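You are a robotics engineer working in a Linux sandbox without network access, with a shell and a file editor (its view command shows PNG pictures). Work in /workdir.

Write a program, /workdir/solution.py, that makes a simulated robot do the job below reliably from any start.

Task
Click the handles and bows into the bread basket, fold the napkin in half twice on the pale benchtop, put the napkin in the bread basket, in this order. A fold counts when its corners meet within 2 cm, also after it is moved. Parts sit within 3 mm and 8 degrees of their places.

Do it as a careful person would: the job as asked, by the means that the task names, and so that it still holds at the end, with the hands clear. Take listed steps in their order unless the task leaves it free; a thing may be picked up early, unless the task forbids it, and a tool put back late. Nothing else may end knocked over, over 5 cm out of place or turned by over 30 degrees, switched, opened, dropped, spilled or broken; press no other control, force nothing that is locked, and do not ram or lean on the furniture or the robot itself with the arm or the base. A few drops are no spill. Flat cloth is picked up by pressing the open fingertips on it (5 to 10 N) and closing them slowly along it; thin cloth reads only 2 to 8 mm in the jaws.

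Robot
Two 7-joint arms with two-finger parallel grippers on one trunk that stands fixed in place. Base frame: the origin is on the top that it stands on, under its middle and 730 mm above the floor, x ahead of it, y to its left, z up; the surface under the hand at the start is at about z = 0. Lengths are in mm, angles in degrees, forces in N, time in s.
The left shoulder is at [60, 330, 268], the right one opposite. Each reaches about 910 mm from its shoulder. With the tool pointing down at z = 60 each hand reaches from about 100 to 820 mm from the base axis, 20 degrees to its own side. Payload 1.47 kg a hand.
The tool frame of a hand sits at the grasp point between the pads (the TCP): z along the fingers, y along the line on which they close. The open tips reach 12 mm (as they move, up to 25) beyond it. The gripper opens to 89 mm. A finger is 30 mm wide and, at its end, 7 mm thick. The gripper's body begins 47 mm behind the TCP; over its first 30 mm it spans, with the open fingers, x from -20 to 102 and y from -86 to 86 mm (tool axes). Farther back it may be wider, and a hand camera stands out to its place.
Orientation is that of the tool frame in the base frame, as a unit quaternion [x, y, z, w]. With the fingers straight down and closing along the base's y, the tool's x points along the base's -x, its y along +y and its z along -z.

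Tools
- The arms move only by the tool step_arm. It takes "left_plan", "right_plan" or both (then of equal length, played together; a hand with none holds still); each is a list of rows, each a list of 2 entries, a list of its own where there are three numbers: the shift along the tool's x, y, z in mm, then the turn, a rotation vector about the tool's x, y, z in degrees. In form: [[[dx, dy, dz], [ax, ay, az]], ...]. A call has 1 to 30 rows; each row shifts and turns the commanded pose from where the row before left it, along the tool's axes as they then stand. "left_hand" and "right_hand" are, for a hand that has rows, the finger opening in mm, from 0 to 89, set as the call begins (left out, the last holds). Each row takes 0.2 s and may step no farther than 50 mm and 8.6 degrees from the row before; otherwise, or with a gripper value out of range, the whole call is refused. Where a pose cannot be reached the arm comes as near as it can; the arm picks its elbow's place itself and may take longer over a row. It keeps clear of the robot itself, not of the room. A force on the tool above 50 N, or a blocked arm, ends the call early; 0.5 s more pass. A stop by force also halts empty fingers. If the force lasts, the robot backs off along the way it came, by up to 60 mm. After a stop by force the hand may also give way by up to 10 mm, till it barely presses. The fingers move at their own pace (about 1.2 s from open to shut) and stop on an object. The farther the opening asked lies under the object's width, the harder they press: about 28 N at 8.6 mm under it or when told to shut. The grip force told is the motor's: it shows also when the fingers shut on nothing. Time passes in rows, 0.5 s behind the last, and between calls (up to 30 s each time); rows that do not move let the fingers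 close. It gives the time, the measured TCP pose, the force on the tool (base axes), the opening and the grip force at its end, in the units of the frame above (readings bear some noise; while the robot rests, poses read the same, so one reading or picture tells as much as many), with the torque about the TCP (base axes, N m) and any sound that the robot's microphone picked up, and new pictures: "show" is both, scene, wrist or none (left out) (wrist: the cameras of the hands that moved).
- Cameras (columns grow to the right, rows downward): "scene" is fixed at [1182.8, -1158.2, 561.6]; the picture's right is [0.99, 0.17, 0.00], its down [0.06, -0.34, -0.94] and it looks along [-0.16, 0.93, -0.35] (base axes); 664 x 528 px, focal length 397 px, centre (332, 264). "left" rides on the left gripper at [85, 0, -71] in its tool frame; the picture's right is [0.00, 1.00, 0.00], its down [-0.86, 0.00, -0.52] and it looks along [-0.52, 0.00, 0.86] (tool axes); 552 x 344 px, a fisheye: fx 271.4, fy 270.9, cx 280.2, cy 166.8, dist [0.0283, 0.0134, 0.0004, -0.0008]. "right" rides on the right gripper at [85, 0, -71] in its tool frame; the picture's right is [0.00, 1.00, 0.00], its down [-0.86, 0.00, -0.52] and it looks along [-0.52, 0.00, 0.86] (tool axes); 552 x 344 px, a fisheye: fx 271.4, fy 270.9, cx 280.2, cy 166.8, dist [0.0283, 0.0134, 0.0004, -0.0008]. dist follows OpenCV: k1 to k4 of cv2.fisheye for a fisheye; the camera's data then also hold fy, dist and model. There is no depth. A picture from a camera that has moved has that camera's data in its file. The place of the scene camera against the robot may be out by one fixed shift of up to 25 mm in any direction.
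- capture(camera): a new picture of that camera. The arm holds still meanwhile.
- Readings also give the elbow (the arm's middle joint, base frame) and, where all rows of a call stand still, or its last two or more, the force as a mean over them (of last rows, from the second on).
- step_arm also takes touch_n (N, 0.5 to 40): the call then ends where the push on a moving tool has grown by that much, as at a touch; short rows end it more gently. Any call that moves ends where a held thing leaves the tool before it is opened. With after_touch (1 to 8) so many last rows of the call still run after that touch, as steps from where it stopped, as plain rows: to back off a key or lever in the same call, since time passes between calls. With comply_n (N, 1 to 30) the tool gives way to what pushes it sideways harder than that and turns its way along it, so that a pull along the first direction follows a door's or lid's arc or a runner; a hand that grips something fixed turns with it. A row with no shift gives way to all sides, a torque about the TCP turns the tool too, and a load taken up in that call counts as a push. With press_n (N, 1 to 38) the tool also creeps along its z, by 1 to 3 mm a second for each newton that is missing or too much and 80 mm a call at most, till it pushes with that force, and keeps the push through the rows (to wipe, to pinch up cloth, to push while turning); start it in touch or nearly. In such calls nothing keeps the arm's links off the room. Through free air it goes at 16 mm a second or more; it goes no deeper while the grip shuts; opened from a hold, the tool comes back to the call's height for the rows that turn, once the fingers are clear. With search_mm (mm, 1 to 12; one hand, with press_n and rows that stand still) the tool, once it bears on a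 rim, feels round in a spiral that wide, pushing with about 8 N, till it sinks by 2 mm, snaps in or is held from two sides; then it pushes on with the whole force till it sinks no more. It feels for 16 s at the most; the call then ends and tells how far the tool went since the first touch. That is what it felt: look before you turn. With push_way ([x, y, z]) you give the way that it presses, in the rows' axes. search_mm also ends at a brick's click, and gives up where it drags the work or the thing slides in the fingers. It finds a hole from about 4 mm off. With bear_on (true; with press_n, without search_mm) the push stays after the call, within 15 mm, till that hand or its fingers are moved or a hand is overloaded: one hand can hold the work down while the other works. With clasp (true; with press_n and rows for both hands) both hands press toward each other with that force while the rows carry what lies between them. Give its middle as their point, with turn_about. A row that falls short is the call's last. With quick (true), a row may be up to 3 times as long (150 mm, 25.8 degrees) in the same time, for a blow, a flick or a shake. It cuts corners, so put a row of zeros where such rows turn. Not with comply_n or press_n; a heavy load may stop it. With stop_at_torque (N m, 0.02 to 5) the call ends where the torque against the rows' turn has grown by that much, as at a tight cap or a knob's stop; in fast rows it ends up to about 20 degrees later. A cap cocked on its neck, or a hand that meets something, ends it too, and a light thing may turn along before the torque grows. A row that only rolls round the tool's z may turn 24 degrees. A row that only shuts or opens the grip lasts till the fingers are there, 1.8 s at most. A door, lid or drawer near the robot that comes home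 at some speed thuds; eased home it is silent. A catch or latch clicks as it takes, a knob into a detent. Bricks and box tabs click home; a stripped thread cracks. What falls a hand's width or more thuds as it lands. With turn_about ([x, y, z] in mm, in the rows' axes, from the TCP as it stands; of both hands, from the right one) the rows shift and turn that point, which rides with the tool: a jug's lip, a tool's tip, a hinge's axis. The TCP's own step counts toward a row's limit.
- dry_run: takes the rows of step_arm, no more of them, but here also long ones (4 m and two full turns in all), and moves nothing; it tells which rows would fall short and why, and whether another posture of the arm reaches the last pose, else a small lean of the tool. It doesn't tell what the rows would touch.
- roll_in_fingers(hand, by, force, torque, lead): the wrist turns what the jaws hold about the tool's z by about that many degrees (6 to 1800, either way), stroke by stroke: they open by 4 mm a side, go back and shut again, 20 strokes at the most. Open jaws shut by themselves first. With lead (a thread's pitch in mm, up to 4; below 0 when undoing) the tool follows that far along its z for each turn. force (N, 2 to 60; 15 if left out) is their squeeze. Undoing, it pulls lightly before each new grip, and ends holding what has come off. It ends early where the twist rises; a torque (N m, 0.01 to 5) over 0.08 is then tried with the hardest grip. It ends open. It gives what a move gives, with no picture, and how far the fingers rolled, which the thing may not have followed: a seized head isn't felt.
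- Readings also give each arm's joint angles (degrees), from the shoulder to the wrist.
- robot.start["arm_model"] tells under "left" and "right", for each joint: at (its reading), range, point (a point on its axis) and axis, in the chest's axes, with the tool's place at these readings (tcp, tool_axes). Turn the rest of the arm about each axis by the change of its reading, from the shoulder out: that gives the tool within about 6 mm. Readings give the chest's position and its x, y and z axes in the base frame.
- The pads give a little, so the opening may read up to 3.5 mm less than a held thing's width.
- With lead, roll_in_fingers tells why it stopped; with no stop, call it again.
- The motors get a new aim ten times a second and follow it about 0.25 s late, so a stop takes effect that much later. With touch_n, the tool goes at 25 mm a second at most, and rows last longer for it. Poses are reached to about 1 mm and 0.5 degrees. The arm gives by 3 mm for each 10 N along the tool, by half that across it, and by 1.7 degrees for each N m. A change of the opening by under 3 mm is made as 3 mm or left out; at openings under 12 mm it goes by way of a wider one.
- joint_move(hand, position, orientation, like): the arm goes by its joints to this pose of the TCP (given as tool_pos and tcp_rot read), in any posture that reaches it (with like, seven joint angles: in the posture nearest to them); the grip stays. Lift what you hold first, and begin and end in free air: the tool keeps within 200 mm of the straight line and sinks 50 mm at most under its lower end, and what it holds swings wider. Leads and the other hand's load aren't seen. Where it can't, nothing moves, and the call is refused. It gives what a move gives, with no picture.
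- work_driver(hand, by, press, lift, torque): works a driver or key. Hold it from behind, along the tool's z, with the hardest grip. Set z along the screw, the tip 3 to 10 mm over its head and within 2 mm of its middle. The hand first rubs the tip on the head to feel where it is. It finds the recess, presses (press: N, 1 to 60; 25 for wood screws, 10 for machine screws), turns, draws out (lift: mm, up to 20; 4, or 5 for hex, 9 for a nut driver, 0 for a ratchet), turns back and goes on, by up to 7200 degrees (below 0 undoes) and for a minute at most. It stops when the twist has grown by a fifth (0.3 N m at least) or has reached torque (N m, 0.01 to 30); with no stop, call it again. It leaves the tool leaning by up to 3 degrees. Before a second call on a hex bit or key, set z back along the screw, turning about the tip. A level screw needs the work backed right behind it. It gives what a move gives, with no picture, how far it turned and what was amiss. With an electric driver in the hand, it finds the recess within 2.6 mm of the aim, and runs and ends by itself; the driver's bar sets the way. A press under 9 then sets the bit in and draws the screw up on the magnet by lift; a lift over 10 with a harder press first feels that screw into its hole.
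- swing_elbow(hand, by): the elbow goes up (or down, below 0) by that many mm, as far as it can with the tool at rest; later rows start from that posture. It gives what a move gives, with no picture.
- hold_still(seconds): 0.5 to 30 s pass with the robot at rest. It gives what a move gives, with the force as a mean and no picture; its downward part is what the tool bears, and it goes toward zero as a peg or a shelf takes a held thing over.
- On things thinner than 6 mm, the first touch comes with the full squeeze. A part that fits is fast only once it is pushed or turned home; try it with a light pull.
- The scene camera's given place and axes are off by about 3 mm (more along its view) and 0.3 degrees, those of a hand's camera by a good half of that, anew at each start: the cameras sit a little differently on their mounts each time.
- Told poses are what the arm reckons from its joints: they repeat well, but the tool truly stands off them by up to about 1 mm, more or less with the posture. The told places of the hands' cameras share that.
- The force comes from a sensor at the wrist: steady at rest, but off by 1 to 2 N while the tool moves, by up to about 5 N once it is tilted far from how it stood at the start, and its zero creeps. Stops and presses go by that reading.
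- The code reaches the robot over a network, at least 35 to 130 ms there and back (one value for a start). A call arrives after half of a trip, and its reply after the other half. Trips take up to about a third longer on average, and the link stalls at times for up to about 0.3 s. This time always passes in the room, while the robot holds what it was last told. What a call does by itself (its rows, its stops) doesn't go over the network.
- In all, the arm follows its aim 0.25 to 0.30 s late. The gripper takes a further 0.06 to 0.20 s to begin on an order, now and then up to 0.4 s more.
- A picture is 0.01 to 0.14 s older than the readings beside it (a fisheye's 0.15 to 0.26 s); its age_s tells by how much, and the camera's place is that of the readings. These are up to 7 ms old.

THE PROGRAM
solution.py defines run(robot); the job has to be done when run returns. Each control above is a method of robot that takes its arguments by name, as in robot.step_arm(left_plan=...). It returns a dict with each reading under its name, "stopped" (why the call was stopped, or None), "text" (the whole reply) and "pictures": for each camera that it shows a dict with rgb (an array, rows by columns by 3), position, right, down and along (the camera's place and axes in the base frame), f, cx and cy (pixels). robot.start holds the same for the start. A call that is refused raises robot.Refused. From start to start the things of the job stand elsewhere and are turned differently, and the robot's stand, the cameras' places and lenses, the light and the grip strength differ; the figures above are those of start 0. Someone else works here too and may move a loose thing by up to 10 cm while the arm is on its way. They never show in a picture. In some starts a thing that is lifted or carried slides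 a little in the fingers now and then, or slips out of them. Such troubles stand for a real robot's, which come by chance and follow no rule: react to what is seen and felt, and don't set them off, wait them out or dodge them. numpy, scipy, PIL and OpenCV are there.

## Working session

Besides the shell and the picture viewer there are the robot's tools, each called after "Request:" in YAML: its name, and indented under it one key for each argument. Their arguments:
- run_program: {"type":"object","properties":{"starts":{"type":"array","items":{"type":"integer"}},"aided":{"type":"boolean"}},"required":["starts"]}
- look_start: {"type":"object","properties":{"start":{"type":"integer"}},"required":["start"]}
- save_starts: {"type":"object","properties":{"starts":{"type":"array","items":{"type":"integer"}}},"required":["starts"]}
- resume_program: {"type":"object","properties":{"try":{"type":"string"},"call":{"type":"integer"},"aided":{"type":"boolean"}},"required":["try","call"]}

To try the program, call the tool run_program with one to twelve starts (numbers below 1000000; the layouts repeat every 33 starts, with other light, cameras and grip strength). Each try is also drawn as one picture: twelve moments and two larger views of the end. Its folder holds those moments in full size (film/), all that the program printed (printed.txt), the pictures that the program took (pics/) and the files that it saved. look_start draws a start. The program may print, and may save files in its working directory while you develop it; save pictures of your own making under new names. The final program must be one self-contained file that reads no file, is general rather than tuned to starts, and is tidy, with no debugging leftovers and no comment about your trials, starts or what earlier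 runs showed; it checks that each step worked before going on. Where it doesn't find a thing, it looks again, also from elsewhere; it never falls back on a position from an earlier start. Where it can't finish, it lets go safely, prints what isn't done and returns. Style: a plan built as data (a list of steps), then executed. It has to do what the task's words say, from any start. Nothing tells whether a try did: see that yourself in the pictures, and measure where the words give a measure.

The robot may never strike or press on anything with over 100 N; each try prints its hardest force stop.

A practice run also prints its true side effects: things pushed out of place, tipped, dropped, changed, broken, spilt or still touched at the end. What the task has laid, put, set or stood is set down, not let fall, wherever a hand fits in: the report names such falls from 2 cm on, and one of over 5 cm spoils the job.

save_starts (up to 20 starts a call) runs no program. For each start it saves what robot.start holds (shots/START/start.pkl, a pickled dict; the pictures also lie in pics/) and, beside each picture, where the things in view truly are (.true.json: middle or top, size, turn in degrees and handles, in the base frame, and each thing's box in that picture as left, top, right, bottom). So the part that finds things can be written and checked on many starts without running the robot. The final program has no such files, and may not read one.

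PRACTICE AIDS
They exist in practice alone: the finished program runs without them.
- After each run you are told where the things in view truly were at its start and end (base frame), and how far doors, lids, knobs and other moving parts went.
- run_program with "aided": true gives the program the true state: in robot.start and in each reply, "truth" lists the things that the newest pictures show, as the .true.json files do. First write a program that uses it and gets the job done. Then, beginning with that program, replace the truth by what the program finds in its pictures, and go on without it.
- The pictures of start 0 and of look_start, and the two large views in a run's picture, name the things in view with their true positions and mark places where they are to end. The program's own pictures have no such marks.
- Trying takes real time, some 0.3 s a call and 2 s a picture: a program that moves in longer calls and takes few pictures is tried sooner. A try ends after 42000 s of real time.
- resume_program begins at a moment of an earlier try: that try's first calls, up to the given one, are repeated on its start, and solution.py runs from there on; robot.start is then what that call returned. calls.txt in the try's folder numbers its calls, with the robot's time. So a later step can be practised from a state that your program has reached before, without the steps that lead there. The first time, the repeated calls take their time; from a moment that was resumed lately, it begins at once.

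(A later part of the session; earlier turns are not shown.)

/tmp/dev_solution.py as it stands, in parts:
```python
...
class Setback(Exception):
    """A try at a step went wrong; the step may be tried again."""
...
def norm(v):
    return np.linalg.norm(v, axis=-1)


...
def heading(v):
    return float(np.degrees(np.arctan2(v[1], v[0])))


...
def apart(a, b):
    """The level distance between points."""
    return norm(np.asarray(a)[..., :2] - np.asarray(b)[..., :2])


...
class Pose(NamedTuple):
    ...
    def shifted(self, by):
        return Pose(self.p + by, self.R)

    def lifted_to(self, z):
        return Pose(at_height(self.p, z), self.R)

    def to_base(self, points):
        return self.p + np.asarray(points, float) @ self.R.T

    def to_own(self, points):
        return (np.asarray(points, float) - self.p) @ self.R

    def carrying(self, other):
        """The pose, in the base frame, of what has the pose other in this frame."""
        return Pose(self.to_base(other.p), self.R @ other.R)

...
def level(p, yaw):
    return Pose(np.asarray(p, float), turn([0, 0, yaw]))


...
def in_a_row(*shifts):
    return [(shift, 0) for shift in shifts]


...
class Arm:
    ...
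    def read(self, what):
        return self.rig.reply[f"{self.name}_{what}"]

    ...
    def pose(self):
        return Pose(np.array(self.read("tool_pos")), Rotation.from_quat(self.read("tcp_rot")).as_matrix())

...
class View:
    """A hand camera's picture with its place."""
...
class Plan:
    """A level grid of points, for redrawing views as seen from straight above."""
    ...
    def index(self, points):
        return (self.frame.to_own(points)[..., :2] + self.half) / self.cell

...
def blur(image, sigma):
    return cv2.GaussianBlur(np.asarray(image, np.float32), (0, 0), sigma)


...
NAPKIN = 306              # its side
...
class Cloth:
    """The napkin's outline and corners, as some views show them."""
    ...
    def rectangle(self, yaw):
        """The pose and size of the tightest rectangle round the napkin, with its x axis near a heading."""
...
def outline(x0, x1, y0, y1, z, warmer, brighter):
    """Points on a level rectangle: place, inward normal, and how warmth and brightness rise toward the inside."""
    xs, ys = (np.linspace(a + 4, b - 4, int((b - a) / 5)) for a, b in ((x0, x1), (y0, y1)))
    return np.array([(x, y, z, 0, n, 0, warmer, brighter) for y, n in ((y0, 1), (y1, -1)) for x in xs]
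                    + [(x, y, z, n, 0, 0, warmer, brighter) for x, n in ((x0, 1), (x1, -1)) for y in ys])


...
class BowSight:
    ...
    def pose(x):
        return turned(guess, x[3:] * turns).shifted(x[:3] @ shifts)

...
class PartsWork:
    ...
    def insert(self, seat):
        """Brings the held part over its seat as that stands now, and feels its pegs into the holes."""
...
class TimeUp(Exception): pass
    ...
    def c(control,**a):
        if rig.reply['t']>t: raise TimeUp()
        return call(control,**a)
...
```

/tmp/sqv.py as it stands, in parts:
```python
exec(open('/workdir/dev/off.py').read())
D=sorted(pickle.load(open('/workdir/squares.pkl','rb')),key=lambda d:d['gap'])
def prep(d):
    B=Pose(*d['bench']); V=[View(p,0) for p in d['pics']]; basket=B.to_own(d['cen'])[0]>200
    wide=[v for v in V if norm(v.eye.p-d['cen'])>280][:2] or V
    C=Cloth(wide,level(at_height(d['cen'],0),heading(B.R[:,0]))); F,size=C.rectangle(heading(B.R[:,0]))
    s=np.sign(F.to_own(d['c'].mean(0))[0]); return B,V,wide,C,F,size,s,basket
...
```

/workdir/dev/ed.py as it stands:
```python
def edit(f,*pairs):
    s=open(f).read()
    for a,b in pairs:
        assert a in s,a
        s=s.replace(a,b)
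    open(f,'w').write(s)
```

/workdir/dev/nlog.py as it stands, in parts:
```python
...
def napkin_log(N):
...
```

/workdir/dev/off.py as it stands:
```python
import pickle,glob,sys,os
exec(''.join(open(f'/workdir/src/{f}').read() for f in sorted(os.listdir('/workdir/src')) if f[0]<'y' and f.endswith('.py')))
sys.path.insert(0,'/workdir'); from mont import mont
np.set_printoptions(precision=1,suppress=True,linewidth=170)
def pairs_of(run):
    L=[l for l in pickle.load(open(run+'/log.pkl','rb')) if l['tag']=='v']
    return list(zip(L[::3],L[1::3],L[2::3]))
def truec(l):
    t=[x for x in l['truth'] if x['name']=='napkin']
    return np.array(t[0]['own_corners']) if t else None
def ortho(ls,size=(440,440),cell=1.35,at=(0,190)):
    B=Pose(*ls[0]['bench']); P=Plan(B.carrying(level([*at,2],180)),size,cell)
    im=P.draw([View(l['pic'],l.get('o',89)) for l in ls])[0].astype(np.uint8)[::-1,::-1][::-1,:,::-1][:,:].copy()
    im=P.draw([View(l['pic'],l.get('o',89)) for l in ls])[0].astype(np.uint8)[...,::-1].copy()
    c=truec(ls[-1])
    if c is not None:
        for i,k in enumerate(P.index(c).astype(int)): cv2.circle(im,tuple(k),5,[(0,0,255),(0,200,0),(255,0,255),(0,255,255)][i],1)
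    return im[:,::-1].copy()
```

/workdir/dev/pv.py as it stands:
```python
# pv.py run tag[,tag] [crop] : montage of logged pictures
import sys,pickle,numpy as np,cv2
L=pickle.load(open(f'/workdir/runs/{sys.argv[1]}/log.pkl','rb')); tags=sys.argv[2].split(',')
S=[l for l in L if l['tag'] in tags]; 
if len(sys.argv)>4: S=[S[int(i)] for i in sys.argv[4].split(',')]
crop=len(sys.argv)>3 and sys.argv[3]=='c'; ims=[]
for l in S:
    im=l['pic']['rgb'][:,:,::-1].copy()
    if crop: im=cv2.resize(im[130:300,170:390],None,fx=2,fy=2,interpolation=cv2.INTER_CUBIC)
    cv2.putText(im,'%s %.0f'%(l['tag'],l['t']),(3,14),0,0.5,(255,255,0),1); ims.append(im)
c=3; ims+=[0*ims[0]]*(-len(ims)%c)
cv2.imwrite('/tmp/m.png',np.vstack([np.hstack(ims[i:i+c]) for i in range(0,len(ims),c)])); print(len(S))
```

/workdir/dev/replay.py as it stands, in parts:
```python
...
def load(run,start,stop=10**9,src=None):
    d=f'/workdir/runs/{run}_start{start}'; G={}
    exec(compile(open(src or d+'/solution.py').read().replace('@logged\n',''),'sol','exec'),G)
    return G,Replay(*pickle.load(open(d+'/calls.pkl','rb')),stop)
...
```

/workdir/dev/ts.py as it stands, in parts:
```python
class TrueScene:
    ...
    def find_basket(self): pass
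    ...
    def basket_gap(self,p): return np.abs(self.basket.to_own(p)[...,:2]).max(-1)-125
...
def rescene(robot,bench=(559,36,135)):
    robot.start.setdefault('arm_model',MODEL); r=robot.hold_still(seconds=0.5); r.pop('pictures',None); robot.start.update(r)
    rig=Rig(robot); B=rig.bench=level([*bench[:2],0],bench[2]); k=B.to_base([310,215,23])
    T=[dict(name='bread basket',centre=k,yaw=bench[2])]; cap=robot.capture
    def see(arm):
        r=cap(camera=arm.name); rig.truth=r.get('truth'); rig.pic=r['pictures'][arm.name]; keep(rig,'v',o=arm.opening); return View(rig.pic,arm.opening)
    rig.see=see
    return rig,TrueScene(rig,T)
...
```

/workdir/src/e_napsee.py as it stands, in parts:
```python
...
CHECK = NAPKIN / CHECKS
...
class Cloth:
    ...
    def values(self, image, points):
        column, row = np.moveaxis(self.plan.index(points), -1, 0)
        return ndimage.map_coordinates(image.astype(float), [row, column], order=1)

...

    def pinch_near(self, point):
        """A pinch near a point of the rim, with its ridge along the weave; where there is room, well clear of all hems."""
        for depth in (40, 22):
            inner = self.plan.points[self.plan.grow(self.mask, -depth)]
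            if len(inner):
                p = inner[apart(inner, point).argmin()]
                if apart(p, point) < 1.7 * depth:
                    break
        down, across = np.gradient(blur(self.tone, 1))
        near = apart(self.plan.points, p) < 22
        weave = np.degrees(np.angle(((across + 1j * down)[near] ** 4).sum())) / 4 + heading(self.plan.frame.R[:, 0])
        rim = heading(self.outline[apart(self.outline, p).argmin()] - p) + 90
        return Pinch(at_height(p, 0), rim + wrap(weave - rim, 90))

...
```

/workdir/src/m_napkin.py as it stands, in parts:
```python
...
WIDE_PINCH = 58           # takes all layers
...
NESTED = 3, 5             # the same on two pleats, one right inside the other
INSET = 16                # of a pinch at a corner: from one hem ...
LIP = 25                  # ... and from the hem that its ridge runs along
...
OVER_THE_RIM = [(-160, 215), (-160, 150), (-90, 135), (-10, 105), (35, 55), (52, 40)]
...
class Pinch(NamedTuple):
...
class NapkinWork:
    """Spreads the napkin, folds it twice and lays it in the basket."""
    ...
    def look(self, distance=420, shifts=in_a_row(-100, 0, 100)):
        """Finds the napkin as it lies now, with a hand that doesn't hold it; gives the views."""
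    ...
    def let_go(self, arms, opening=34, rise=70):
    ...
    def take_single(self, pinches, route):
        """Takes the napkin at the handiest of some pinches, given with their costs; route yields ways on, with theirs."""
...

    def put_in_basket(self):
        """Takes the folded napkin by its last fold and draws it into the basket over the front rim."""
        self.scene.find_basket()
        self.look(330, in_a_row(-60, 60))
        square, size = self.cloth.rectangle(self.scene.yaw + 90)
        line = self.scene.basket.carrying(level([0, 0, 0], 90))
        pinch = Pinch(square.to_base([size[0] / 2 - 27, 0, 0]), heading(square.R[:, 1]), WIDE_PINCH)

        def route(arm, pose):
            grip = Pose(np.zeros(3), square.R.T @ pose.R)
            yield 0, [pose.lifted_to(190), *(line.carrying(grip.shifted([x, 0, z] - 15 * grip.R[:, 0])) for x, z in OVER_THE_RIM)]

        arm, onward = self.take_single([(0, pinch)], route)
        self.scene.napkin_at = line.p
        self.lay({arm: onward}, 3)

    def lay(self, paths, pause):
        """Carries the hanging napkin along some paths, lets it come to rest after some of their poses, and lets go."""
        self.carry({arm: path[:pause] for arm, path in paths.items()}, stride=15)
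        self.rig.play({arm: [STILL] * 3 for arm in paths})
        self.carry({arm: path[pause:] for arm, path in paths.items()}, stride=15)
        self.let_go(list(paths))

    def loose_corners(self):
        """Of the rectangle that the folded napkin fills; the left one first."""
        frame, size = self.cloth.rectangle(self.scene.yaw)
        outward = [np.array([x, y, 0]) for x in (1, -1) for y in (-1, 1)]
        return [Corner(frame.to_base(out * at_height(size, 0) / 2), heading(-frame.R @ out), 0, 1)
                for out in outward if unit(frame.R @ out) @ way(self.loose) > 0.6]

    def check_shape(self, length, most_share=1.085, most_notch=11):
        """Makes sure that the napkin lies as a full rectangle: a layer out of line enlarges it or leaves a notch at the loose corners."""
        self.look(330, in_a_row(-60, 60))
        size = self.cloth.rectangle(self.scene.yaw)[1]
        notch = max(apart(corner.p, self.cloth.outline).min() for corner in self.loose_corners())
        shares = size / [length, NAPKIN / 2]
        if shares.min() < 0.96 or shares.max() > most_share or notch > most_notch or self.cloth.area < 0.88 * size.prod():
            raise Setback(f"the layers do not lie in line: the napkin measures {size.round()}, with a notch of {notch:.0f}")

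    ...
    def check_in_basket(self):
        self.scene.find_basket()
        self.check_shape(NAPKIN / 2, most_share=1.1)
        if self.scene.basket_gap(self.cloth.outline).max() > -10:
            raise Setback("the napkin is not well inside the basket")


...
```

View /tmp/sq.png

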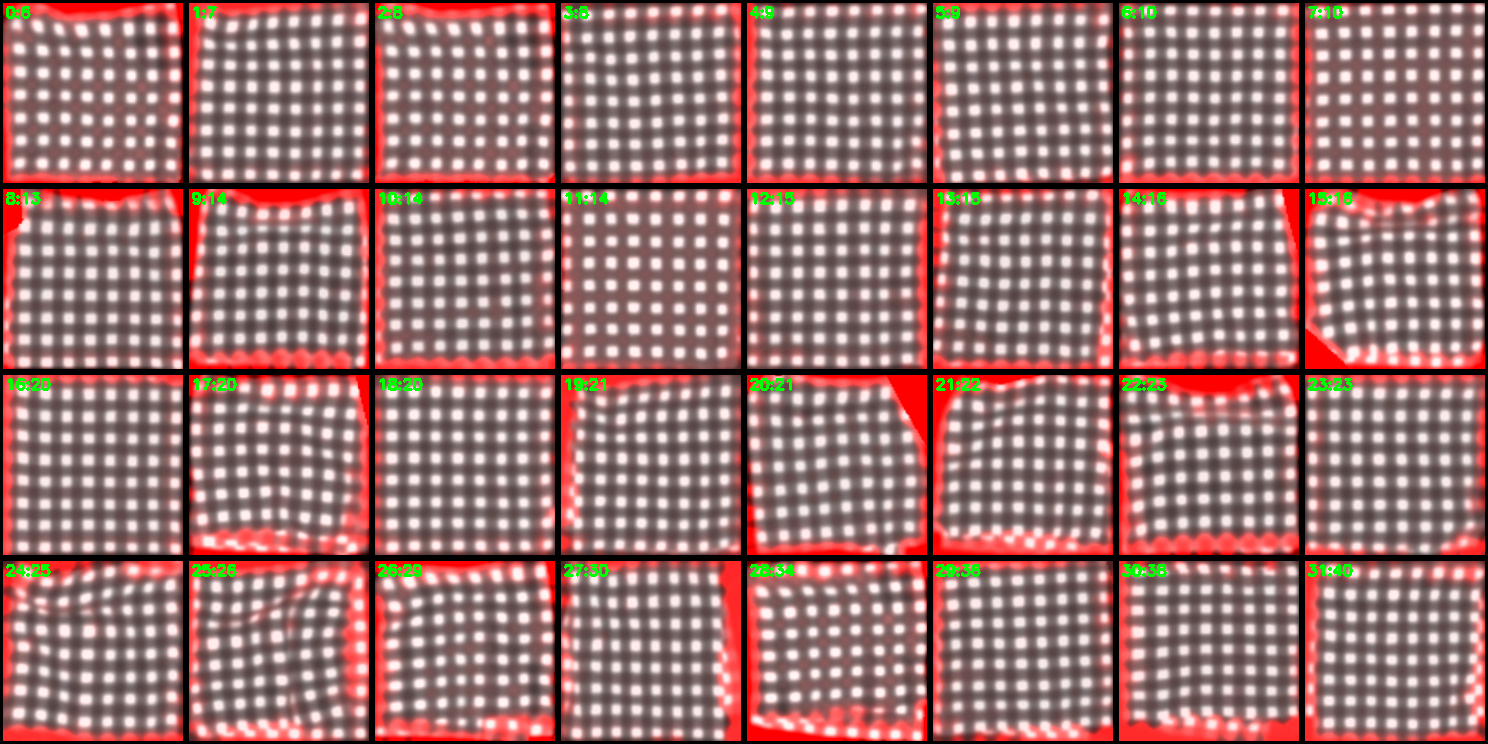

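```bash
cd /workdir && cp -r src /tmp/src24 && cp -r src dev/src24 && cat > /tmp/e1.py <<'E'
import sys; sys.path.insert(0,'/workdir/dev')
from ed import edit
edit('src/e_napsee.py',('''    def pinch_near(self, point):''','''    def unevenness(self, frame, size):
        """The points of a rectangle, short of its rim, and how far the checks stray there from what those farther in foretell."""
        points = Plan(frame, size, 1).points
        own, tone = frame.to_own(points)[..., :2], self.values(self.tone, points)
        depth = (size / 2 - np.abs(own)).min(-1)
        inner = depth > 18
        tone = (tone - tone[inner].mean()) / tone[inner].std()
        waves = np.exp(1j * np.pi * np.moveaxis(own, -1, 0) / CHECK)
        even = sum(np.cos(np.angle(wave * ndimage.gaussian_filter(inner * tone / wave, 12, mode="constant"))) for wave in waves)
        return points[depth > 12], blur((tone - even) ** 2, 4)[depth > 12]

    def pinch_near(self, point):'''))
E
python3 /tmp/e1.py; cat > /tmp/sqr.py <<'E'
__name__='x'; exec(open('/tmp/sqv.py').read())
for i,d in enumerate(D):
    B,V,wide,C,F,size,s,basket=prep(d); k=F.to_base([s*size[0]/2,-size[1]/2,0])
    P,m=C.unevenness(F,size); n=F.to_base([0,size[1]/2,0]); o=F.to_own(C.outline[apart(C.outline,n)<18])[:,1].mean()-size[1]/2
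    print(i,'B' if basket else 'F',round(d['gap']),*['%.1f'%m[apart(P,k)<r].max() for r in(60,120,160,180)],'n%.1f'%o,end=' | ' if i%4<3 else '\n')
S=pickle.load(open('/workdir/strips127.pkl','rb')); print(len(S),type(S[0]),[type(x) for x in S[0]] if not isinstance(S[0],dict) else S[0].keys())
E
python3 /tmp/sqr.py; cut -c1-260 /tmp/st.py
```

```text
0 B 6 0.5 0.5 5.1 8.2 n-11.1 | 1 F 8 0.4 0.5 0.5 0.5 n-2.2 | 2 B 8 0.5 0.5 2.5 2.8 n-8.7 | 3 F 8 0.4 0.4 0.5 0.5 n-1.2
4 F 9 0.2 0.3 0.5 0.5 n-1.8 | 5 F 9 0.3 0.4 0.5 0.5 n-0.5 | 6 F 10 0.4 0.5 0.6 0.6 n-1.1 | 7 F 11 0.4 0.4 0.4 0.4 n-1.0
8 B 14 0.8 0.8 5.1 7.4 n-17.5 | 9 B 14 3.1 3.3 3.3 7.7 n-12.9 | 10 F 14 0.7 0.7 0.7 0.7 n-1.1 | 11 F 15 0.5 0.5 0.7 0.7 n-1.1
12 F 15 0.3 0.6 0.6 0.6 n-0.5 | 13 F 16 1.8 1.8 1.8 1.8 n-1.8 | 14 B 17 1.4 1.9 1.9 1.9 n-3.3 | 15 B 17 2.1 2.1 3.3 3.3 n-11.0
16 F 20 0.6 0.6 0.6 0.6 n-0.6 | 17 B 20 2.2 3.7 3.7 3.7 n-2.9 | 18 F 21 0.4 0.4 0.6 0.6 n-0.9 | 19 F 22 0.3 0.3 1.8 2.8 n-1.7
20 B 22 1.2 1.2 1.2 1.2 n-5.8 | 21 B 23 4.4 6.0 6.0 6.0 n-4.1 | 22 B 23 3.9 4.3 8.2 8.5 n-15.6 | 23 F 24 0.6 0.6 0.6 0.6 n-0.4
24 F 25 0.3 0.7 1.9 1.9 n-6.0 | 25 F 27 2.0 3.5 3.5 3.5 n-3.7 | 26 B 29 2.6 2.6 2.7 2.7 n-5.4 | 27 F 31 5.7 5.7 5.7 5.7 n-0.8
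28 B 35 2.3 5.2 5.2 5.2 n-3.3 | 29 F 37 3.2 3.2 3.2 3.2 n-0.8 | 30 F 38 4.3 4.3 4.3 4.3 n-1.0 | 31 F 41 1.4 1.4 1.4 1.4 n-2.3
30 <class 'dict'> dict_keys(['start', 't', 'ls', 'line'])
exec(open('/workdir/dev/off.py').read())
for s in pickle.load(open('/workdir/strips127.pkl','rb')):
    ls=s['ls']; B=Pose(*ls[0]['bench']); V=[View(l['pic'],l['o'],Pose(*l['mount'])) for l in ls]; C=Cloth(V,B.carrying(level([10,95,0],0))); f,size=C.rectangle(heading(B.R[:,0]))
    notch=[apart(f.to_base([x*size[0]/2,-size[1]/2,0]),C.outline).min() for x in(1,-1)]
    print(s['start'],s['t'],size.round(),np.round(notch),s['line'].split(' d')[1][:24],s['line'].split('rect')[1][:14])
```

```bash
cd /workdir && cat > /tmp/st.py <<'E'
exec(open('/workdir/dev/off.py').read())
R=[]
for s in pickle.load(open('/workdir/strips127.pkl','rb')):
    ls=s['ls']; B=Pose(*ls[0]['bench']); V=[View(l['pic'],l['o'],Pose(*l['mount'])) for l in ls]; C=Cloth(V,B.carrying(level([10,95,0],0))); f,size=C.rectangle(heading(B.R[:,0]))
    K=[f.to_base([x*size[0]/2,-size[1]/2,0]) for x in(1,-1)]; P,m=C.unevenness(f,size); c=[truec(l) for l in ls if truec(l) is not None][-1]
    for k in K:
        a,b=c[np.argsort(apart(c,k))[:2]]; R.append((norm(a-b),'%.0f: n%.0f m%.1f/%.1f %dx%d'%(norm(a-b),apart(k,C.outline).min(),m[apart(P,k)<60].max(),m.max(),*size)))
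print(' | '.join(r for g,r in sorted(R)))
E
python3 /tmp/st.py
```

```text
1: n4 m0.3/0.7 318x155 | 1: n4 m0.3/0.7 319x157 | 2: n6 m0.3/0.7 318x160 | 2: n5 m0.3/0.8 318x158 | 2: n6 m0.4/0.9 320x157 | 2: n10 m0.8/0.8 318x157 | 2: n12 m0.9/0.9 318x159 | 3: n7 m0.6/1.7 319x157 | 3: n7 m0.3/1.4 315x159 | 3: n5 m0.6/0.6 319x159 | 4: n11 m0.9/0.9 318x158 | 4: n5 m0.3/0.7 318x155 | 4: n8 m0.3/0.7 319x157 | 5: n3 m0.6/0.9 318x158 | 5: n6 m0.9/1.7 319x157 | 5: n6 m0.4/0.6 317x159 | 5: n13 m1.5/1.5 319x166 | 5: n4 m0.2/0.5 319x159 | 5: n6 m0.4/1.3 319x160 | 5: n9 m0.5/0.6 321x157 | 5: n6 m0.4/0.6 317x159 | 5: n4 m0.4/0.8 318x157 | 6: n5 m0.4/0.9 319x157 | 6: n6 m0.4/1.7 321x159 | 6: n6 m0.4/0.6 317x158 | 6: n2 m0.2/0.7 316x158 | 6: n4 m0.5/0.7 319x157 | 6: n7 m0.5/1.1 320x164 | 6: n7 m0.8/0.8 318x158 | 7: n7 m0.5/1.4 315x159 | 7: n5 m0.4/0.9 319x157 | 7: n6 m0.5/7.3 319x155 | 7: n3 m0.3/2.2 319x156 | 7: n3 m0.3/2.4 318x156 | 7: n6 m0.2/0.7 316x158 | 7: n4 m0.4/0.9 320x157 | 8: n5 m0.5/1.1 320x164 | 8: n5 m0.4/0.4 318x159 | 8: n7 m0.4/1.6 321x159 | 8: n3 m0.3/2.9 316x157 | 9: n3 m0.2/0.7 319x157 | 9: n4 m0.4/0.4 318x159 | 9: n3 m0.4/0.6 321x157 | 9: n2 m0.4/0.7 319x157 | 9: n4 m0.4/0.7 318x160 | 9: n4 m0.5/0.9 318x159 | 10: n5 m1.6/1.6 321x159 | 10: n6 m0.7/1.7 321x159 | 10: n4 m0.6/0.6 319x159 | 11: n3 m0.7/1.3 319x160 | 12: n5 m0.5/0.5 319x159 | 12: n4 m0.5/0.6 317x158 | 13: n14 m3.6/3.6 323x155 | 15: n6 m0.7/2.4 318x156 | 15: n6 m0.8/2.2 319x156 | 15: n10 m1.5/2.9 316x157 | 15: n4 m0.6/7.3 319x155 | 17: n5 m0.7/0.7 319x157 | 18: n3 m3.0/3.6 323x155 | 38: n7 m0.5/1.5 319x166
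```

```bash
cd /workdir && cat > /tmp/e1.py <<'E'
import sys; sys.path.insert(0,'/workdir/dev')
from ed import edit
s=open('src/m_napkin.py').read()
a=s[s.index('    def put_in_basket(self):'):s.index('    def lay(self, paths, pause):')]
b=s[s.index('    def check_shape(self'):s.index('        if self.scene.basket_gap(self.cloth.outline).max()')]
edit('src/m_napkin.py',(a,'''    def take_by_fold(self, line, inset=19):
        """One finger comes down behind the last fold, so that this stands up between them; gives the arm and its way along a line."""
        self.look(330, in_a_row(-60, 60))
        square, size = self.cloth.rectangle(self.scene.yaw + 90)
        pinch = Pinch(square.to_base([size[0] / 2 - inset, 0, 0]), heading(square.R[:, 1]), WIDE_PINCH)

        def route(arm, pose):
            grip = Pose(np.zeros(3), square.R.T @ pose.R)
            yield 0, [pose.lifted_to(190), *(line.carrying(grip.shifted([x, 0, z] - 15 * grip.R[:, 0])) for x, z in OVER_THE_RIM)]

        return self.take_single([(0, pinch)], route)

    def put_in_basket(self):
        """Takes the folded napkin by its last fold and draws it into the basket over the front rim."""
        self.scene.find_basket()
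        line = self.scene.basket.carrying(level([0, 0, 0], 90))
        arm, onward = self.take_by_fold(line)
        for _ in range(2):
            if not ALL_LAYERS[0] < arm.opening < ALL_LAYERS[1]:
                self.let_go([arm])
                arm, onward = self.take_by_fold(line)
        self.scene.napkin_at = line.p
        self.lay({arm: onward}, 3)

'''),(b,'''    def check_shape(self, length, most_share, most_notch, even_for):
        """Makes sure that the napkin lies as a full rectangle, with even checks for some way from its loose corners.

        A layer out of line enlarges the rectangle, leaves a notch or breaks the checks."""
        self.look(330, in_a_row(-60, 60))
        frame, size = self.cloth.rectangle(self.scene.yaw)
        corners = self.loose_corners()
        notch = max(apart(corner.p, self.cloth.outline).min() for corner in corners)
        shares = size / [length, NAPKIN / 2]
        if shares.min() < 0.96 or shares.max() > most_share or notch > most_notch or self.cloth.area < 0.88 * size.prod():
            raise Setback(f"the layers do not lie in line: the napkin measures {size.round()}, with a notch of {notch:.0f}")
        points, uneven = self.cloth.unevenness(frame, size)
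        if any(uneven[apart(points, corner.p) < even_for].max() > 1.1 for corner in corners):
            raise Setback("the top layer is wrinkled or falls short of the others")

    def check_strip(self):
        self.check_shape(NAPKIN, most_share=1.085, most_notch=14, even_for=60)

    def check_square(self):
        self.check_shape(NAPKIN / 2, most_share=1.085, most_notch=8.5, even_for=NAPKIN)

    def check_in_basket(self):
        self.scene.find_basket()
        self.check_shape(NAPKIN / 2, most_share=1.11, most_notch=11, even_for=80)
'''),('''INSET = 16  ''','''ALL_LAYERS = 3, 8         # the same on the last fold, when that stands up between them
INSET = 16  '''))
E
python3 /tmp/e1.py; cat > dev/t3.py <<'E'
@guarded
def run(robot):
    rig,sc=rescene(robot,(472.49, -228.17, 89.75)); N=NapkinWork(sc); napkin_log(N); sc.basket=rig.bench.carrying(level([320.3,218.5,0],0.23)); sc.napkin_at=rig.bench.to_base([0,95,0]); N.loose=sc.yaw-45
    f=N.take_by_fold; I=[FIRST,19,19]; N.take_by_fold=lambda line: f(line,I.pop(0))
    N.put_in_basket(); N.check_in_basket(); print('accepted')
E
echo "FIRST=27" > /tmp/f.py; ./mk.sh dev/dbg.py dev/ts.py dev/nlog.py /tmp/f.py dev/t3.py
```

```text
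checked
```

Request:
resume_program:
  try: "129_start113"
  call: 268
  aided: true

```text
start 113: the program ran to its end; ended at 554 s after 31 calls; force stops 0; side effects: none; picture: runs/134_start113/film.png
truly, at the start (base frame, mm): rope handle middle [344.0, -665.0, 44.0], turned 103.0 degrees; rope handle middle [333.0, -616.0, 44.0], turned 103.0 degrees; twine bow middle [238.0, -565.0, 14.0], turned -91.0 degrees; twine bow middle [249.0, -427.0, 10.0], turned -38.0 degrees; twine bow middle [326.0, -432.0, 19.0], turned 169.0 degrees; napkin middle [72.0, -180.0, 13.0], its own corners [[213.0, -233.0, 9.0], [148.0, -230.0, 1.0], [-28.0, -67.0, 1.0], [51.0, -247.0, 1.0]], 30% lying open; pale benchtop top [70.0, -220.0, 0.0], turned 90.0 degrees; bread basket top [255.0, 90.0, 5.0], turned 90.0 degrees; lantern foot middle [-215.0, -665.0, 83.0], turned 90.0 degrees; bread basket middle [255.0, 90.0, 23.0], turned 90.0 degrees; handle board middle [319.0, -558.0, 11.0], turned 103.0 degrees; dyed twine ball middle [-275.0, -785.0, 34.0], turned -50.0 degrees; wound flower pot middle [-215.0, -515.0, 38.0], turned 90.0 degrees
truly, at the end (base frame, mm): rope handle middle [344.0, -665.0, 44.0], turned 103.0 degrees; rope handle middle [333.0, -616.0, 44.0], turned 103.0 degrees; twine bow middle [238.0, -565.0, 14.0], turned -91.0 degrees; twine bow middle [249.0, -427.0, 10.0], turned -38.0 degrees; twine bow middle [326.0, -432.0, 19.0], turned 169.0 degrees; napkin middle [236.0, 81.0, 10.0], its own corners [[308.0, 158.0, 6.0], [307.0, 152.0, 7.0], [311.0, 155.0, 7.0], [310.0, 151.0, 9.0]], 23% lying open; pale benchtop top [70.0, -220.0, 0.0], turned 90.0 degrees; bread basket top [255.0, 90.0, 5.0], turned 90.0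 degrees; bread basket middle [255.0, 90.0, 23.0], turned 90.0 degrees
  NAP t512 n2 [[95,25,1],[90,24,1],[98,20,2],[93,21,3]] d[5,6,5,9,5,5] area 0.27 rect [162,160]
   pinch 58 [('r', 'c1:148', '[10,149]', 5.1)]
   hanging t540 n3 [[384,58,18],[377,58,19],[386,52,19],[380,48,24]] d[7,6,12,11,12,9]
   landed t545 n4 [[385,166,6],[379,167,7],[382,163,7],[378,164,9]] d[6,4,8,5,4,5]
   let go [('r', 5.1, 0)]
  NAP t554 n6 [[385,166,6],[379,167,7],[382,163,7],[378,164,9]] d[6,4,8,5,4,5] area 0.25 rect [162,154]
accepted
```

```bash
cd /workdir; sed -n '1,/^NAPKIN/p' runs/127_start105/log.txt | cut -c1-190 | tail -62
```

```text
done: find the things on the bench
  96 take top r l40 hold [0,12] o 9.2  firm
   !! joint_move 113.4 stopped (right hand): the held thing left the tool; the commanded pose is now the measured one
   sw the right arm was held up: stopped (right hand): the held thing left the tool; the commanded pose is now the measured one [52.0, 4.0, 8.0, 124.0, 7.0, 38.0, 154.0]
   dabs 113 0  o 0.0 basket [1.2,2.2]y-0.3
setback (click in the left handle): the right arm can't get there
    approach l-20 short -79.9 t55
   laid []
  157 take top r l20 hold [0,12] o 9.2  firm
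    approach l20 short 4.9 t0
   dabs 186 3 [0.5,0.2,4.7] [-1.0,-0.5,4.8] [2.1,-0.3,-2.1] o 8.8 basket [0.9,1.1]y-0.3
   pressed 25 190 True dz -10.0
done: click in the left handle
setback (click in the right handle): the fallen handle is nowhere to be seen
setback (click in the right handle): the fallen handle is nowhere to be seen
   fallen 230 t93(117) d[-421.2,472.6,-0.1] y-9 at[263,91,24]
    approach l0 short -8.5 
setback (click in the right handle): no hand gets at the handle
PARTS TIMEOUT
NAPKIN 1000.6 [[568,146,0],[102,613,0],[22,0,0],[317,216,0]]
```

```bash
cd /workdir && sed -n 1,300p src/k_parts.py
```

```text
# ---------------------------------------------------------------- handling the handles and bows

MOST_LEAN = 63            # of the hand
MOST_SKEW = 4.5           # of a bow against the rim
SIDE_GRIP = Pose(np.array([0, 18, 12]), pointing(-90, 40))      # the hand, in the frame of a part that it takes up from its side
TIP_FACE = np.array([(x, y, tip_depth(0)) for x in range(-15, 16) for y in range(-7, 8)])      # of the shut fingers
SPOTS = np.mgrid[-14:14.1:0.5, -10:10.1:0.5].reshape(2, -1).T   # where holes may be, along and across the rim, against their seen place


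def lying(kind, p, yaw, roll):
    """The pose of a part that lies on the bench."""
    R = turn([0, 0, yaw]) @ turn([roll, 0, 0])
    return Pose(at_height(p, 1.5 - (kind.shape @ R[2]).min()), R)


def both_ways(pose):
    """A part's pose and the one that looks the same."""
    return [pose, turned(pose, [0, 0, 180])]


def sinkage(grip, pose):
    """How much too low the hand is at a pose to keep off the bench, open or shut on a part."""
    points = np.vstack([hand_points(grip.opening), hand_points(grip.width)])
    return (np.where(points[:, 2] > 0, 0.5, 10) - pose.to_base(points)[:, 2]).max()


def awkwardness(grip, pose, boxes, spare=1.2):
    """The cost of the hand's lean at a pose; endless where it has no room to spare, open or shut on a part."""
    lean = tilt(-pose.R[:, 2])
    if lean > MOST_LEAN or sinkage(grip, pose) > 0 or min(room(pose, opening, boxes) for opening in (grip.opening, grip.width)) < spare:
        return np.inf
    return (lean / 35) ** 2


def put_pose(grip, held, target, boxes, spare=1.2):
    """The cost and the pose with which a hand brings a part to a target, or as close above it as the bench lets it."""
    pose = target.carrying(held.inverse())
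    drop = max(0, sinkage(grip, pose) + 0.1)
    pose = pose.shifted(drop * UP)
    return (drop / 5) ** 2 + awkwardness(grip, pose, boxes, spare) if drop < 14 else np.inf, pose


def grip_poses(grip, part):
    """The poses in which a hand can close on a part, with costs that rise as less of it lies squarely on the pads."""
    frames = [(part.R @ R, cost) for R, cost in grip.turns]
    first = frames[0][0]
    line = first[:, 0]
    askew = [(at_height(line, 0), FIRM)] + [(turn([0, 0, angle]) @ line, FIRM + 2) for angle in (20, -20)]
    frames += [(bending(line, other) @ first, cost) for other, cost in askew if len(grip.turns) == 1 and unit(other) @ line < 0.99]
    tips = hand_points(grip.width)[:30]
    for (frame, more), flip, roll in itertools.product(frames, (0, 180), range(-grip.most_roll, grip.most_roll + 1, 10)):
        R = frame @ turn([0, 0, flip]) @ turn([roll, 0, 0]) @ pointing(90)
        across, _, along = (grip.face @ part.R.T @ R).T
        for aside, back in grip.holds if tilt(-R[:, 2]) < MOST_LEAN else ():
            share = np.mean((np.abs(across + aside) < 14) & (along < back - 1))
            pose = Pose(part.to_base(grip.point) - R @ [aside, 0, tip_depth(grip.width) - back], R)
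            if share > 0.25 and part.to_own(pose.to_base(tips))[:, 2].max() < grip.under:
                yield more + 2 / share - 2 + (aside / 13) ** 4, pose


class PartsWork:
    """Takes the handles and bows to their seats and clicks them in."""

    def __init__(self, scene):
        self.scene, self.rig = scene, scene.rig
        self.arm = self.kind = self.grip = None      # the hand that holds a part, and how
        self.held = None                             # the part's pose in its tool frame
        self.firm = False                            # whether that grip is meant for the seat
        self.laid = []                               # where a part was last let go
        self.standing = []                           # the pose of a handle that stands loosely at its seat
        self.failed = []                             # the arms and poses with which a move went wrong or was in vain
        self.misses = 0                              # of handles in the rack
        self.slants = []                             # of the present part against the fingers, each time that it was laid down again

    # ---- planning

    def strain(self, arm, pose, back=UP):
        """The cost of coming up to a pose; it is higher where that has gone wrong before."""
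        start = pose.shifted(20 * back)
        failures = sum(one is arm and norm(other.p - pose.p) < 20 and norm(turn_of(other.R.T @ pose.R)) < 15 for one, other in self.failed)
        return arm.strain(start.lifted_to(LOW_TRAVEL_Z), start, pose) + 4 * failures if failures < 2 else np.inf

    def ways(self, grip, part, seat):
        """The costs of taking a part to its seat, or to some place on the bench; with the hand's poses on the way."""
        seated = [(0, target, self.rig.boxes) for target in both_ways(self.scene.basket.carrying(seat.place))]
        laid = [(8 + cost, target, ()) for roll, cost in seat.kind.rests.items() for target in both_ways(lying(seat.kind, part.p, 0, roll))]
        best = {}
        for cost, pose in cheapest(grip_poses(grip, part)):
            held = pose.inverse().carrying(part)
            lean = awkwardness(grip, pose, self.rig.boxes) + sum(6 * (abs(slant - tilt(held.R[:, 2])) < 6) for slant in self.slants)
            for more, target, boxes in seated * int(cost < FIRM) + laid if np.isfinite(lean) else ():
                key = pose.R.tobytes(), target.R.tobytes(), bool(boxes)
                if tilt(-target.R @ held.R[2]) < MOST_LEAN and cost + lean + more < best.get(key, [np.inf])[0]:
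                    putting, put = put_pose(grip, held, target, boxes)
                    option = cost + lean + more + putting, [pose, put] if boxes else [pose]
                    best[key] = min(best.get(key, option), option, key=lambda option: option[0])
        return best.values()

    def plan(self, part, seat):
        """The cost of the next move of a part, and how it is held, by which arm and at which poses."""
        def with_arms(poses):
            return [(sum(map(self.strain, (arm, arm), poses, (-poses[0].R[:, 2], UP))), (arm, poses)) for arm in self.rig.arms]

        self.scene.mark(without=part)
        for more, grip in zip(itertools.count(0, 50), seat.kind.grips):
            for cost, (arm, poses) in best_first(self.ways(grip, part, seat), with_arms):
                return cost + more, grip, arm, poses
        return np.inf, None, None, None

    def put_pose(self, target):
        """The cost and the pose with which the hand brings the held part to a target."""
        rough = [put_pose(self.grip, self.held, pose, self.rig.boxes, spare=0.2) for pose in both_ways(target)]
        return next(best_first(rough, lambda pose: [(self.strain(self.arm, pose), pose)]), (np.inf, None))

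    def seat_pose(self, seat):
        return self.put_pose(self.scene.basket.carrying(seat.place).shifted(2 * UP))[1] if self.firm else None

    def fingertip_poses(self, p, yaw):
        """The arms and poses with which the lowest part of the shut fingertips can be set on a point, the handiest first."""
        options = []
        for arm, quarter in itertools.product(self.rig.arms, range(4)):
            R = arm.easiest(p + 25 * UP, yaw + 90 * quarter).R
            pose = Pose(p - np.average(TIP_FACE @ R.T, 0, np.exp(-2 * TIP_FACE @ R[2])), R)
            if room(pose, 0, self.rig.boxes) > 3:
                options.append((self.strain(arm, pose) + tilt(-R[:, 2]) / 3, arm, pose))
        return [option for _, *option in cheapest(options)]

    def free_spots(self, *arms):
        """A few free places on the bench, well in from its edges, that suit some arms."""
        own = np.array([(u, depth, 0) for u in range(-440, 441, 40) for depth in range(130, 380, 40)])
        spots = self.rig.bench.to_base(own)
        free = np.min([box.distance(spots) for box in self.rig.boxes], 0)
        costs = sum((apart(spots, arm.base) / 100 - 4.7) ** 2 for arm in arms)
        costs += sum(np.maximum(0, 380 - apart(spots, arm.base)) / 30 for arm in self.rig.arms) ** 2
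        costs += (np.maximum(0, 130 - free) / 30) ** 2 + (np.maximum(0, 220 - own[:, 1]) / 50) ** 2
        chosen = []
        for spot in spots[np.argsort(costs + 1000 * (free < 55))]:
            if len(chosen) < 4 and all(apart(spot, other) > 90 for other in chosen):
                chosen.append(spot)
        return chosen

    def stages(self, seat):
        """Yields places, with the hand's poses, at which to lay the held part so that it can best go on to its seat."""
        kind, goals = seat.kind, both_ways(self.scene.basket.carrying(seat.place))
        taker = min(self.rig.arms, key=lambda arm: min(self.strain(arm, goal.carrying(SIDE_GRIP)) for goal in goals))

        def with_rests(place):
            return [(more + cost, (place[0], pose)) for roll, more in kind.rests.items()
                    for cost, pose in [self.put_pose(lying(kind, *place, roll))]]

        places = itertools.product(self.free_spots(self.arm, taker), range(0, 360, 30))
        rough = [(min(30, self.strain(taker, pose) + awkwardness(BY_LOOPS, pose, self.rig.boxes)), place)
                 for place in places for pose in [lying(kind, *place, 90).carrying(SIDE_GRIP).shifted(12 * UP)]]
        return (option for _, option in best_first(rough, with_rests))

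    # ---- moves

    def approach(self, arm, pose, back, beyond=0, **options):
        """Comes up to a pose against the way of back, feeling its way; gives how far short it stopped."""
        rig = self.rig
        start = pose.shifted(20 * back)
        if not rig.try_travel(arm, start, pose):
            self.failed += [(arm, pose)] * 2
            raise Setback(f"the {arm.name} arm can't get there")
        rig.reach(arm, start.lifted_to(max(start.p[2] + 10, 115)), **options)
        if not rig.glide(arm, start, stride=5, touch_n=6):
            rig.reach(arm, start)
            rig.glide(arm, pose.shifted(-beyond * back), stride=3, touch_n=3)
        return (arm.pose.p - pose.p) @ back

    def take(self, parts, seat, wider=0):
        """Takes up the part that is easiest to get at, and gives its pose."""
        rig, kind = self.rig, seat.kind
        plans = cheapest((*self.plan(part, seat), part) for part in parts)
        if not parts:
            raise Setback(f"the {kind.name} is not where it was")
        if not plans:
            self.draw_free(parts[0], kind)
            raise Setback(f"no hand gets at the {kind.name}")
        _, grip, arm, (pose, *onward), part = plans[0]
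        self.failed.append((arm, pose))
        if self.approach(arm, pose, -pose.R[:, 2], opening=grip.opening + wider) > 4:
            raise Setback(f"the fingers met something on their way to the {kind.name}")
        rig.wait(arm, 1, opening=0)
        self.arm, self.kind, self.grip, self.held, self.firm = arm, kind, grip, arm.pose.inverse().carrying(part), bool(onward)
        if not self.holds():
            self.release()
            raise Setback(f"the fingers missed the {kind.name}")
        self.failed.pop()
        arm.hang = 50 * (kind is HANDLE)
        rig.glide(arm, arm.pose.shifted(20 * UP), stride=5)
        rig.rise(arm)
        return part

    def draw_free(self, part, kind):
        """Draws a part that lies too close to something into the open, under the shut fingertips."""
        rig, top = self.rig, part.to_base(kind.grips[0].point) + 8 * UP
        walls = [box for box in rig.boxes if box.pose.p[2] + box.half[2] > part.p[2]]

        def freedom(shift):
            way_there = top + np.outer((0.3, 0.6, 1), shift)
            return np.min([box.distance(way_there) for box in walls], 0).clip(None, 70).sum() - apart(top + shift, goal) / 3

        for arm, pose in self.fingertip_poses(top, self.scene.yaw)[:1] if top[2] < RIM_Z else ():
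            goal = self.free_spots(arm)[0]
            shift = max((45 * way(yaw) for yaw in range(0, 360, 15)), key=freedom)
            if self.approach(arm, pose, UP, beyond=12, opening=0) < 15:
                rig.glide(arm, arm.pose.shifted(shift), stride=3, press_n=4)
                self.laid = [part.p + shift / 2]
            rig.rise(arm)

    def holds(self):
        return self.arm is not None and 0.7 * self.grip.width < self.arm.opening < self.grip.width + 5

    def check_held(self):
        if not self.holds():
            self.rig.losses.append(at_height(self.arm.pose.p, 0))
            raise Setback(f"the {self.kind.name} has slipped")

    def check_steady(self):
        self.check_held()
        angle = self.grip is BY_FOOT and swing_of(self.rig.see(self.arm), self.arm.pose.carrying(self.held))
        if angle:
            self.held = swung(self.held, angle)
            raise Setback("the handle has swung in the fingers")

    def measure(self):
        """Looks whether a bow has slid in the fingers; what the camera can tell is the part across its line of sight."""
        self.check_held()
        if self.grip is BY_LOOPS:
            tool, view = self.arm.pose, self.rig.see(self.arm)
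            bow = tool.carrying(Pose(self.held.p * [1, 0, 1], self.held.R))
            sight = unit(bow.p - view.eye.p)
            shifts = np.array([0.7 * sight, tool.R[:, 1], 4 * np.cross(sight, tool.R[:, 1])])
            bow, match = fit_bow([BowSight(view, bow.p, self.arm.opening)], bow, shifts, (2, 2, 2), 300, trust=6)
            self.held = tool.inverse().carrying(bow)
            self.firm &= match > 170

    def release(self):
        arm, opening, rig = self.arm, self.grip.opening, self.rig
        for _ in range(3):
            rig.wait(arm, 2, opening=opening)
            if arm.opening > opening - 4:
                break
        self.arm, arm.hang = None, 0
        rig.glide(arm, arm.pose.shifted(-25 * arm.pose.R[:, 2]), stride=8)
        rig.rise(arm)

    def lay(self, stages=()):
        """Sets what the hand holds down at the first of some places that it gets to, or else anyhow.

        A handle that hangs on the shut fingers is brought down aslant, so that it comes to lie."""
        arm = self.arm
        anyhow = ((spot, turned(arm.easiest(spot + (34 + arm.hang) * UP, heading(spot - arm.base)), [-14, 0, 0])) for spot in self.free_spots(arm))
        for place, pose in itertools.chain(itertools.islice(stages, 4), anyhow):
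            with contextlib.suppress(Setback):
                self.approach(arm, pose, UP + 0.7 * at_height(pose.R[:, 1], 0) * (arm.opening <= 2), beyond=4 + arm.hang)
                break
        else:
            raise Setback(f"there is no place to set the {self.kind.name} down")
        self.laid = [place] if arm.opening > 2 else []
        self.rig.losses += [place] * (arm.opening <= 2)
        self.failed.append((arm, pose))
        self.release()

    def insert(self, seat):
        """Brings the held part over its seat as that stands now, and feels its pegs into the holes."""
        arm, pose = self.arm, self.seat_pose(seat)
        if pose is not None:
            self.scene.find_seat(seat, arm, heading(pose.R[:, 1]) - 90)
            self.measure()
            pose = self.seat_pose(seat)
        if pose is None:
            raise Setback(f"the {arm.name} hand can't bring the {seat.name} to its seat")
        self.failed.append((arm, pose))
        self.rig.snapped = False
        self.feel_in(pose, seat)
        self.failed.pop()

    def feel_in(self, pose, seat):
        """Dabs the pegs on the rim where the holes are likeliest, till they sink in. Close to its hole, a peg's point dips a little."""
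        rig, arm, axes = self.rig, self.arm, (self.scene.basket.R @ seat.place.R).T[:2]

        def dab(spot):
            rim = max(heights[-5:])
            hover = max(rim + 2.5, pose.p[2] + PEG_LENGTH)
            rig.glide(arm, arm.pose.lifted_to(hover), pose.shifted(spot @ axes).lifted_to(hover), stride=10)
            rig.glide(arm, arm.pose.lifted_to(rim - 7), stride=2, touch_n=4)
            self.check_steady()
            if rim - arm.pose.p[2] < 5:
                heights.append(arm.pose.p[2])
            return axes @ (arm.pose.p - pose.p), max(0, rim - arm.pose.p[2])

        self.approach(arm, pose.shifted(6 * axes[0]), UP, beyond=6)      # beside the holes, to feel how high the rim is
        self.check_steady()
        heights, borne = [arm.pose.p[2]], [0]                            # borne: how far across it the rim has been felt
        odds = (1 + norm(2 * SPOTS / seat.kind.doubt) ** 2) ** -2
        for _ in range(seat.kind.dabs if -4 < heights[0] - pose.p[2] < 17 else 0):
            spot = SPOTS[odds.argmax()]
            at, dip = dab(spot)
```

```bash
cd /workdir && cat /tmp/pv.py | cut -c1-250; python3 - <<'E'
exec(open('/workdir/dev/off.py').read())
L=pickle.load(open('/workdir/runs/127_start105/log.pkl','rb')); last=None
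for l in L:
    if l['t']>1000 or not l['bench']: continue
    B=Pose(*l['bench']); h=[(B.to_own(t['centre']).round().astype(int).tolist()) for t in l['truth'] if t['name']=='rope handle']
    print(round(l['t']),h if h!=last else '',end=';'); last=h
E
```

```text
import sys,pickle,cv2,numpy as np
run,s=sys.argv[1:3]; L=pickle.load(open(f'/workdir/runs/{run}_start{s}/log.pkl','rb'))
if len(sys.argv)==3:
    print([(i,round(l['t']),l['tag']) for i,l in enumerate(L) if l['tag']!='v'])
else:
    ims=[]
    for i in map(int,sys.argv[3:]):
        im=L[i]['pic']['rgb'][...,::-1].copy(); cv2.putText(im,f"{i} t{L[i]['t']:.0f}",(5,20),0,0.6,(0,0,255),2); ims.append(im)
    ims+=[np.zeros_like(ims[0])]*(-len(ims)%3)
    cv2.imwrite('/workdir/v/pv.png',np.vstack([np.hstack(ims[i:i+3]) for i in range(0,len(ims),3)]))
12 [[-391, 188, 44], [-340, 185, 44]];16 ;21 ;27 ;32 ;34 ;41 ;47 ;52 ;62 ;66 ;71 ;80 ;103 [[-391, 188, 44], [326, 216, 213]];104 [[-391, 188, 44], [230, 189, 212]];112 [[-391, 188, 44], [418, 227, 147]];139 [[-391, 188, 44], [256, 169, 25]];162 [[316, 213, 206], [256, 169, 25]];163 [[387, 285, 205], [256, 169, 25]];170 [[434, 250, 136], [256, 169, 25]];200 [[434, 219, 68], [256, 172, 24]];207 ;209 ;210 ;212 ;219 ;220 ;222 ;229 ;232 ;233 ;235 ;242 ;243 ;245 ;247 ;255 ;257 ;259 ;260 ;269 ;271 ;272 ;274 ;283 ;285 ;287 ;288 ;303 ;306 ;307 ;309 ;322 ;324 ;326 ;328 ;340 ;342 ;344 ;346 ;353 ;355 ;358 ;360 ;372 ;374 ;375 ;377 ;384 ;386 ;387 ;393 ;398 ;400 ;402 ;404 ;412 ;414 ;415 ;417 ;426 ;428 ;429 ;432 ;442 ;444 ;446 ;448 ;456 ;458 ;460 ;462 ;469 ;471 ;472 ;474 ;488 ;490 ;492 ;494 ;506 ;510 ;511 ;513 ;524 ;526 ;528 ;530 ;544 ;546 ;548 ;550 ;560 ;562 ;564 ;565 ;574 ;576 ;577 ;583 ;590 ;592 ;594 ;596 ;605 ;606 ;608 ;611 ;617 ;619 ;621 ;623 ;636 ;638 ;640 ;643 ;657 ;659 ;660 ;662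 ;675 ;677 ;679 ;682 ;691 ;693 ;694 ;697 ;710 ;713 ;716 ;718 ;730 ;732 ;734 ;735 ;750 ;753 ;755 ;758 ;765 ;767 ;770 ;772 ;778 ;780 ;782 ;808 ;809 ;811 ;813 ;823 ;825 ;827 ;828 ;837 ;839 ;841 ;842 ;852 ;854 ;856 ;859 ;873 ;875 ;878 ;880 ;892 ;894 ;896 ;899 ;912 ;914 ;916 ;918 ;929 ;932 ;934 ;936 ;943 ;945 ;947 ;948 ;959 ;961 ;963 ;965 ;972 ;974 ;976 ;978 ;995 ;997 ;999 ;
```

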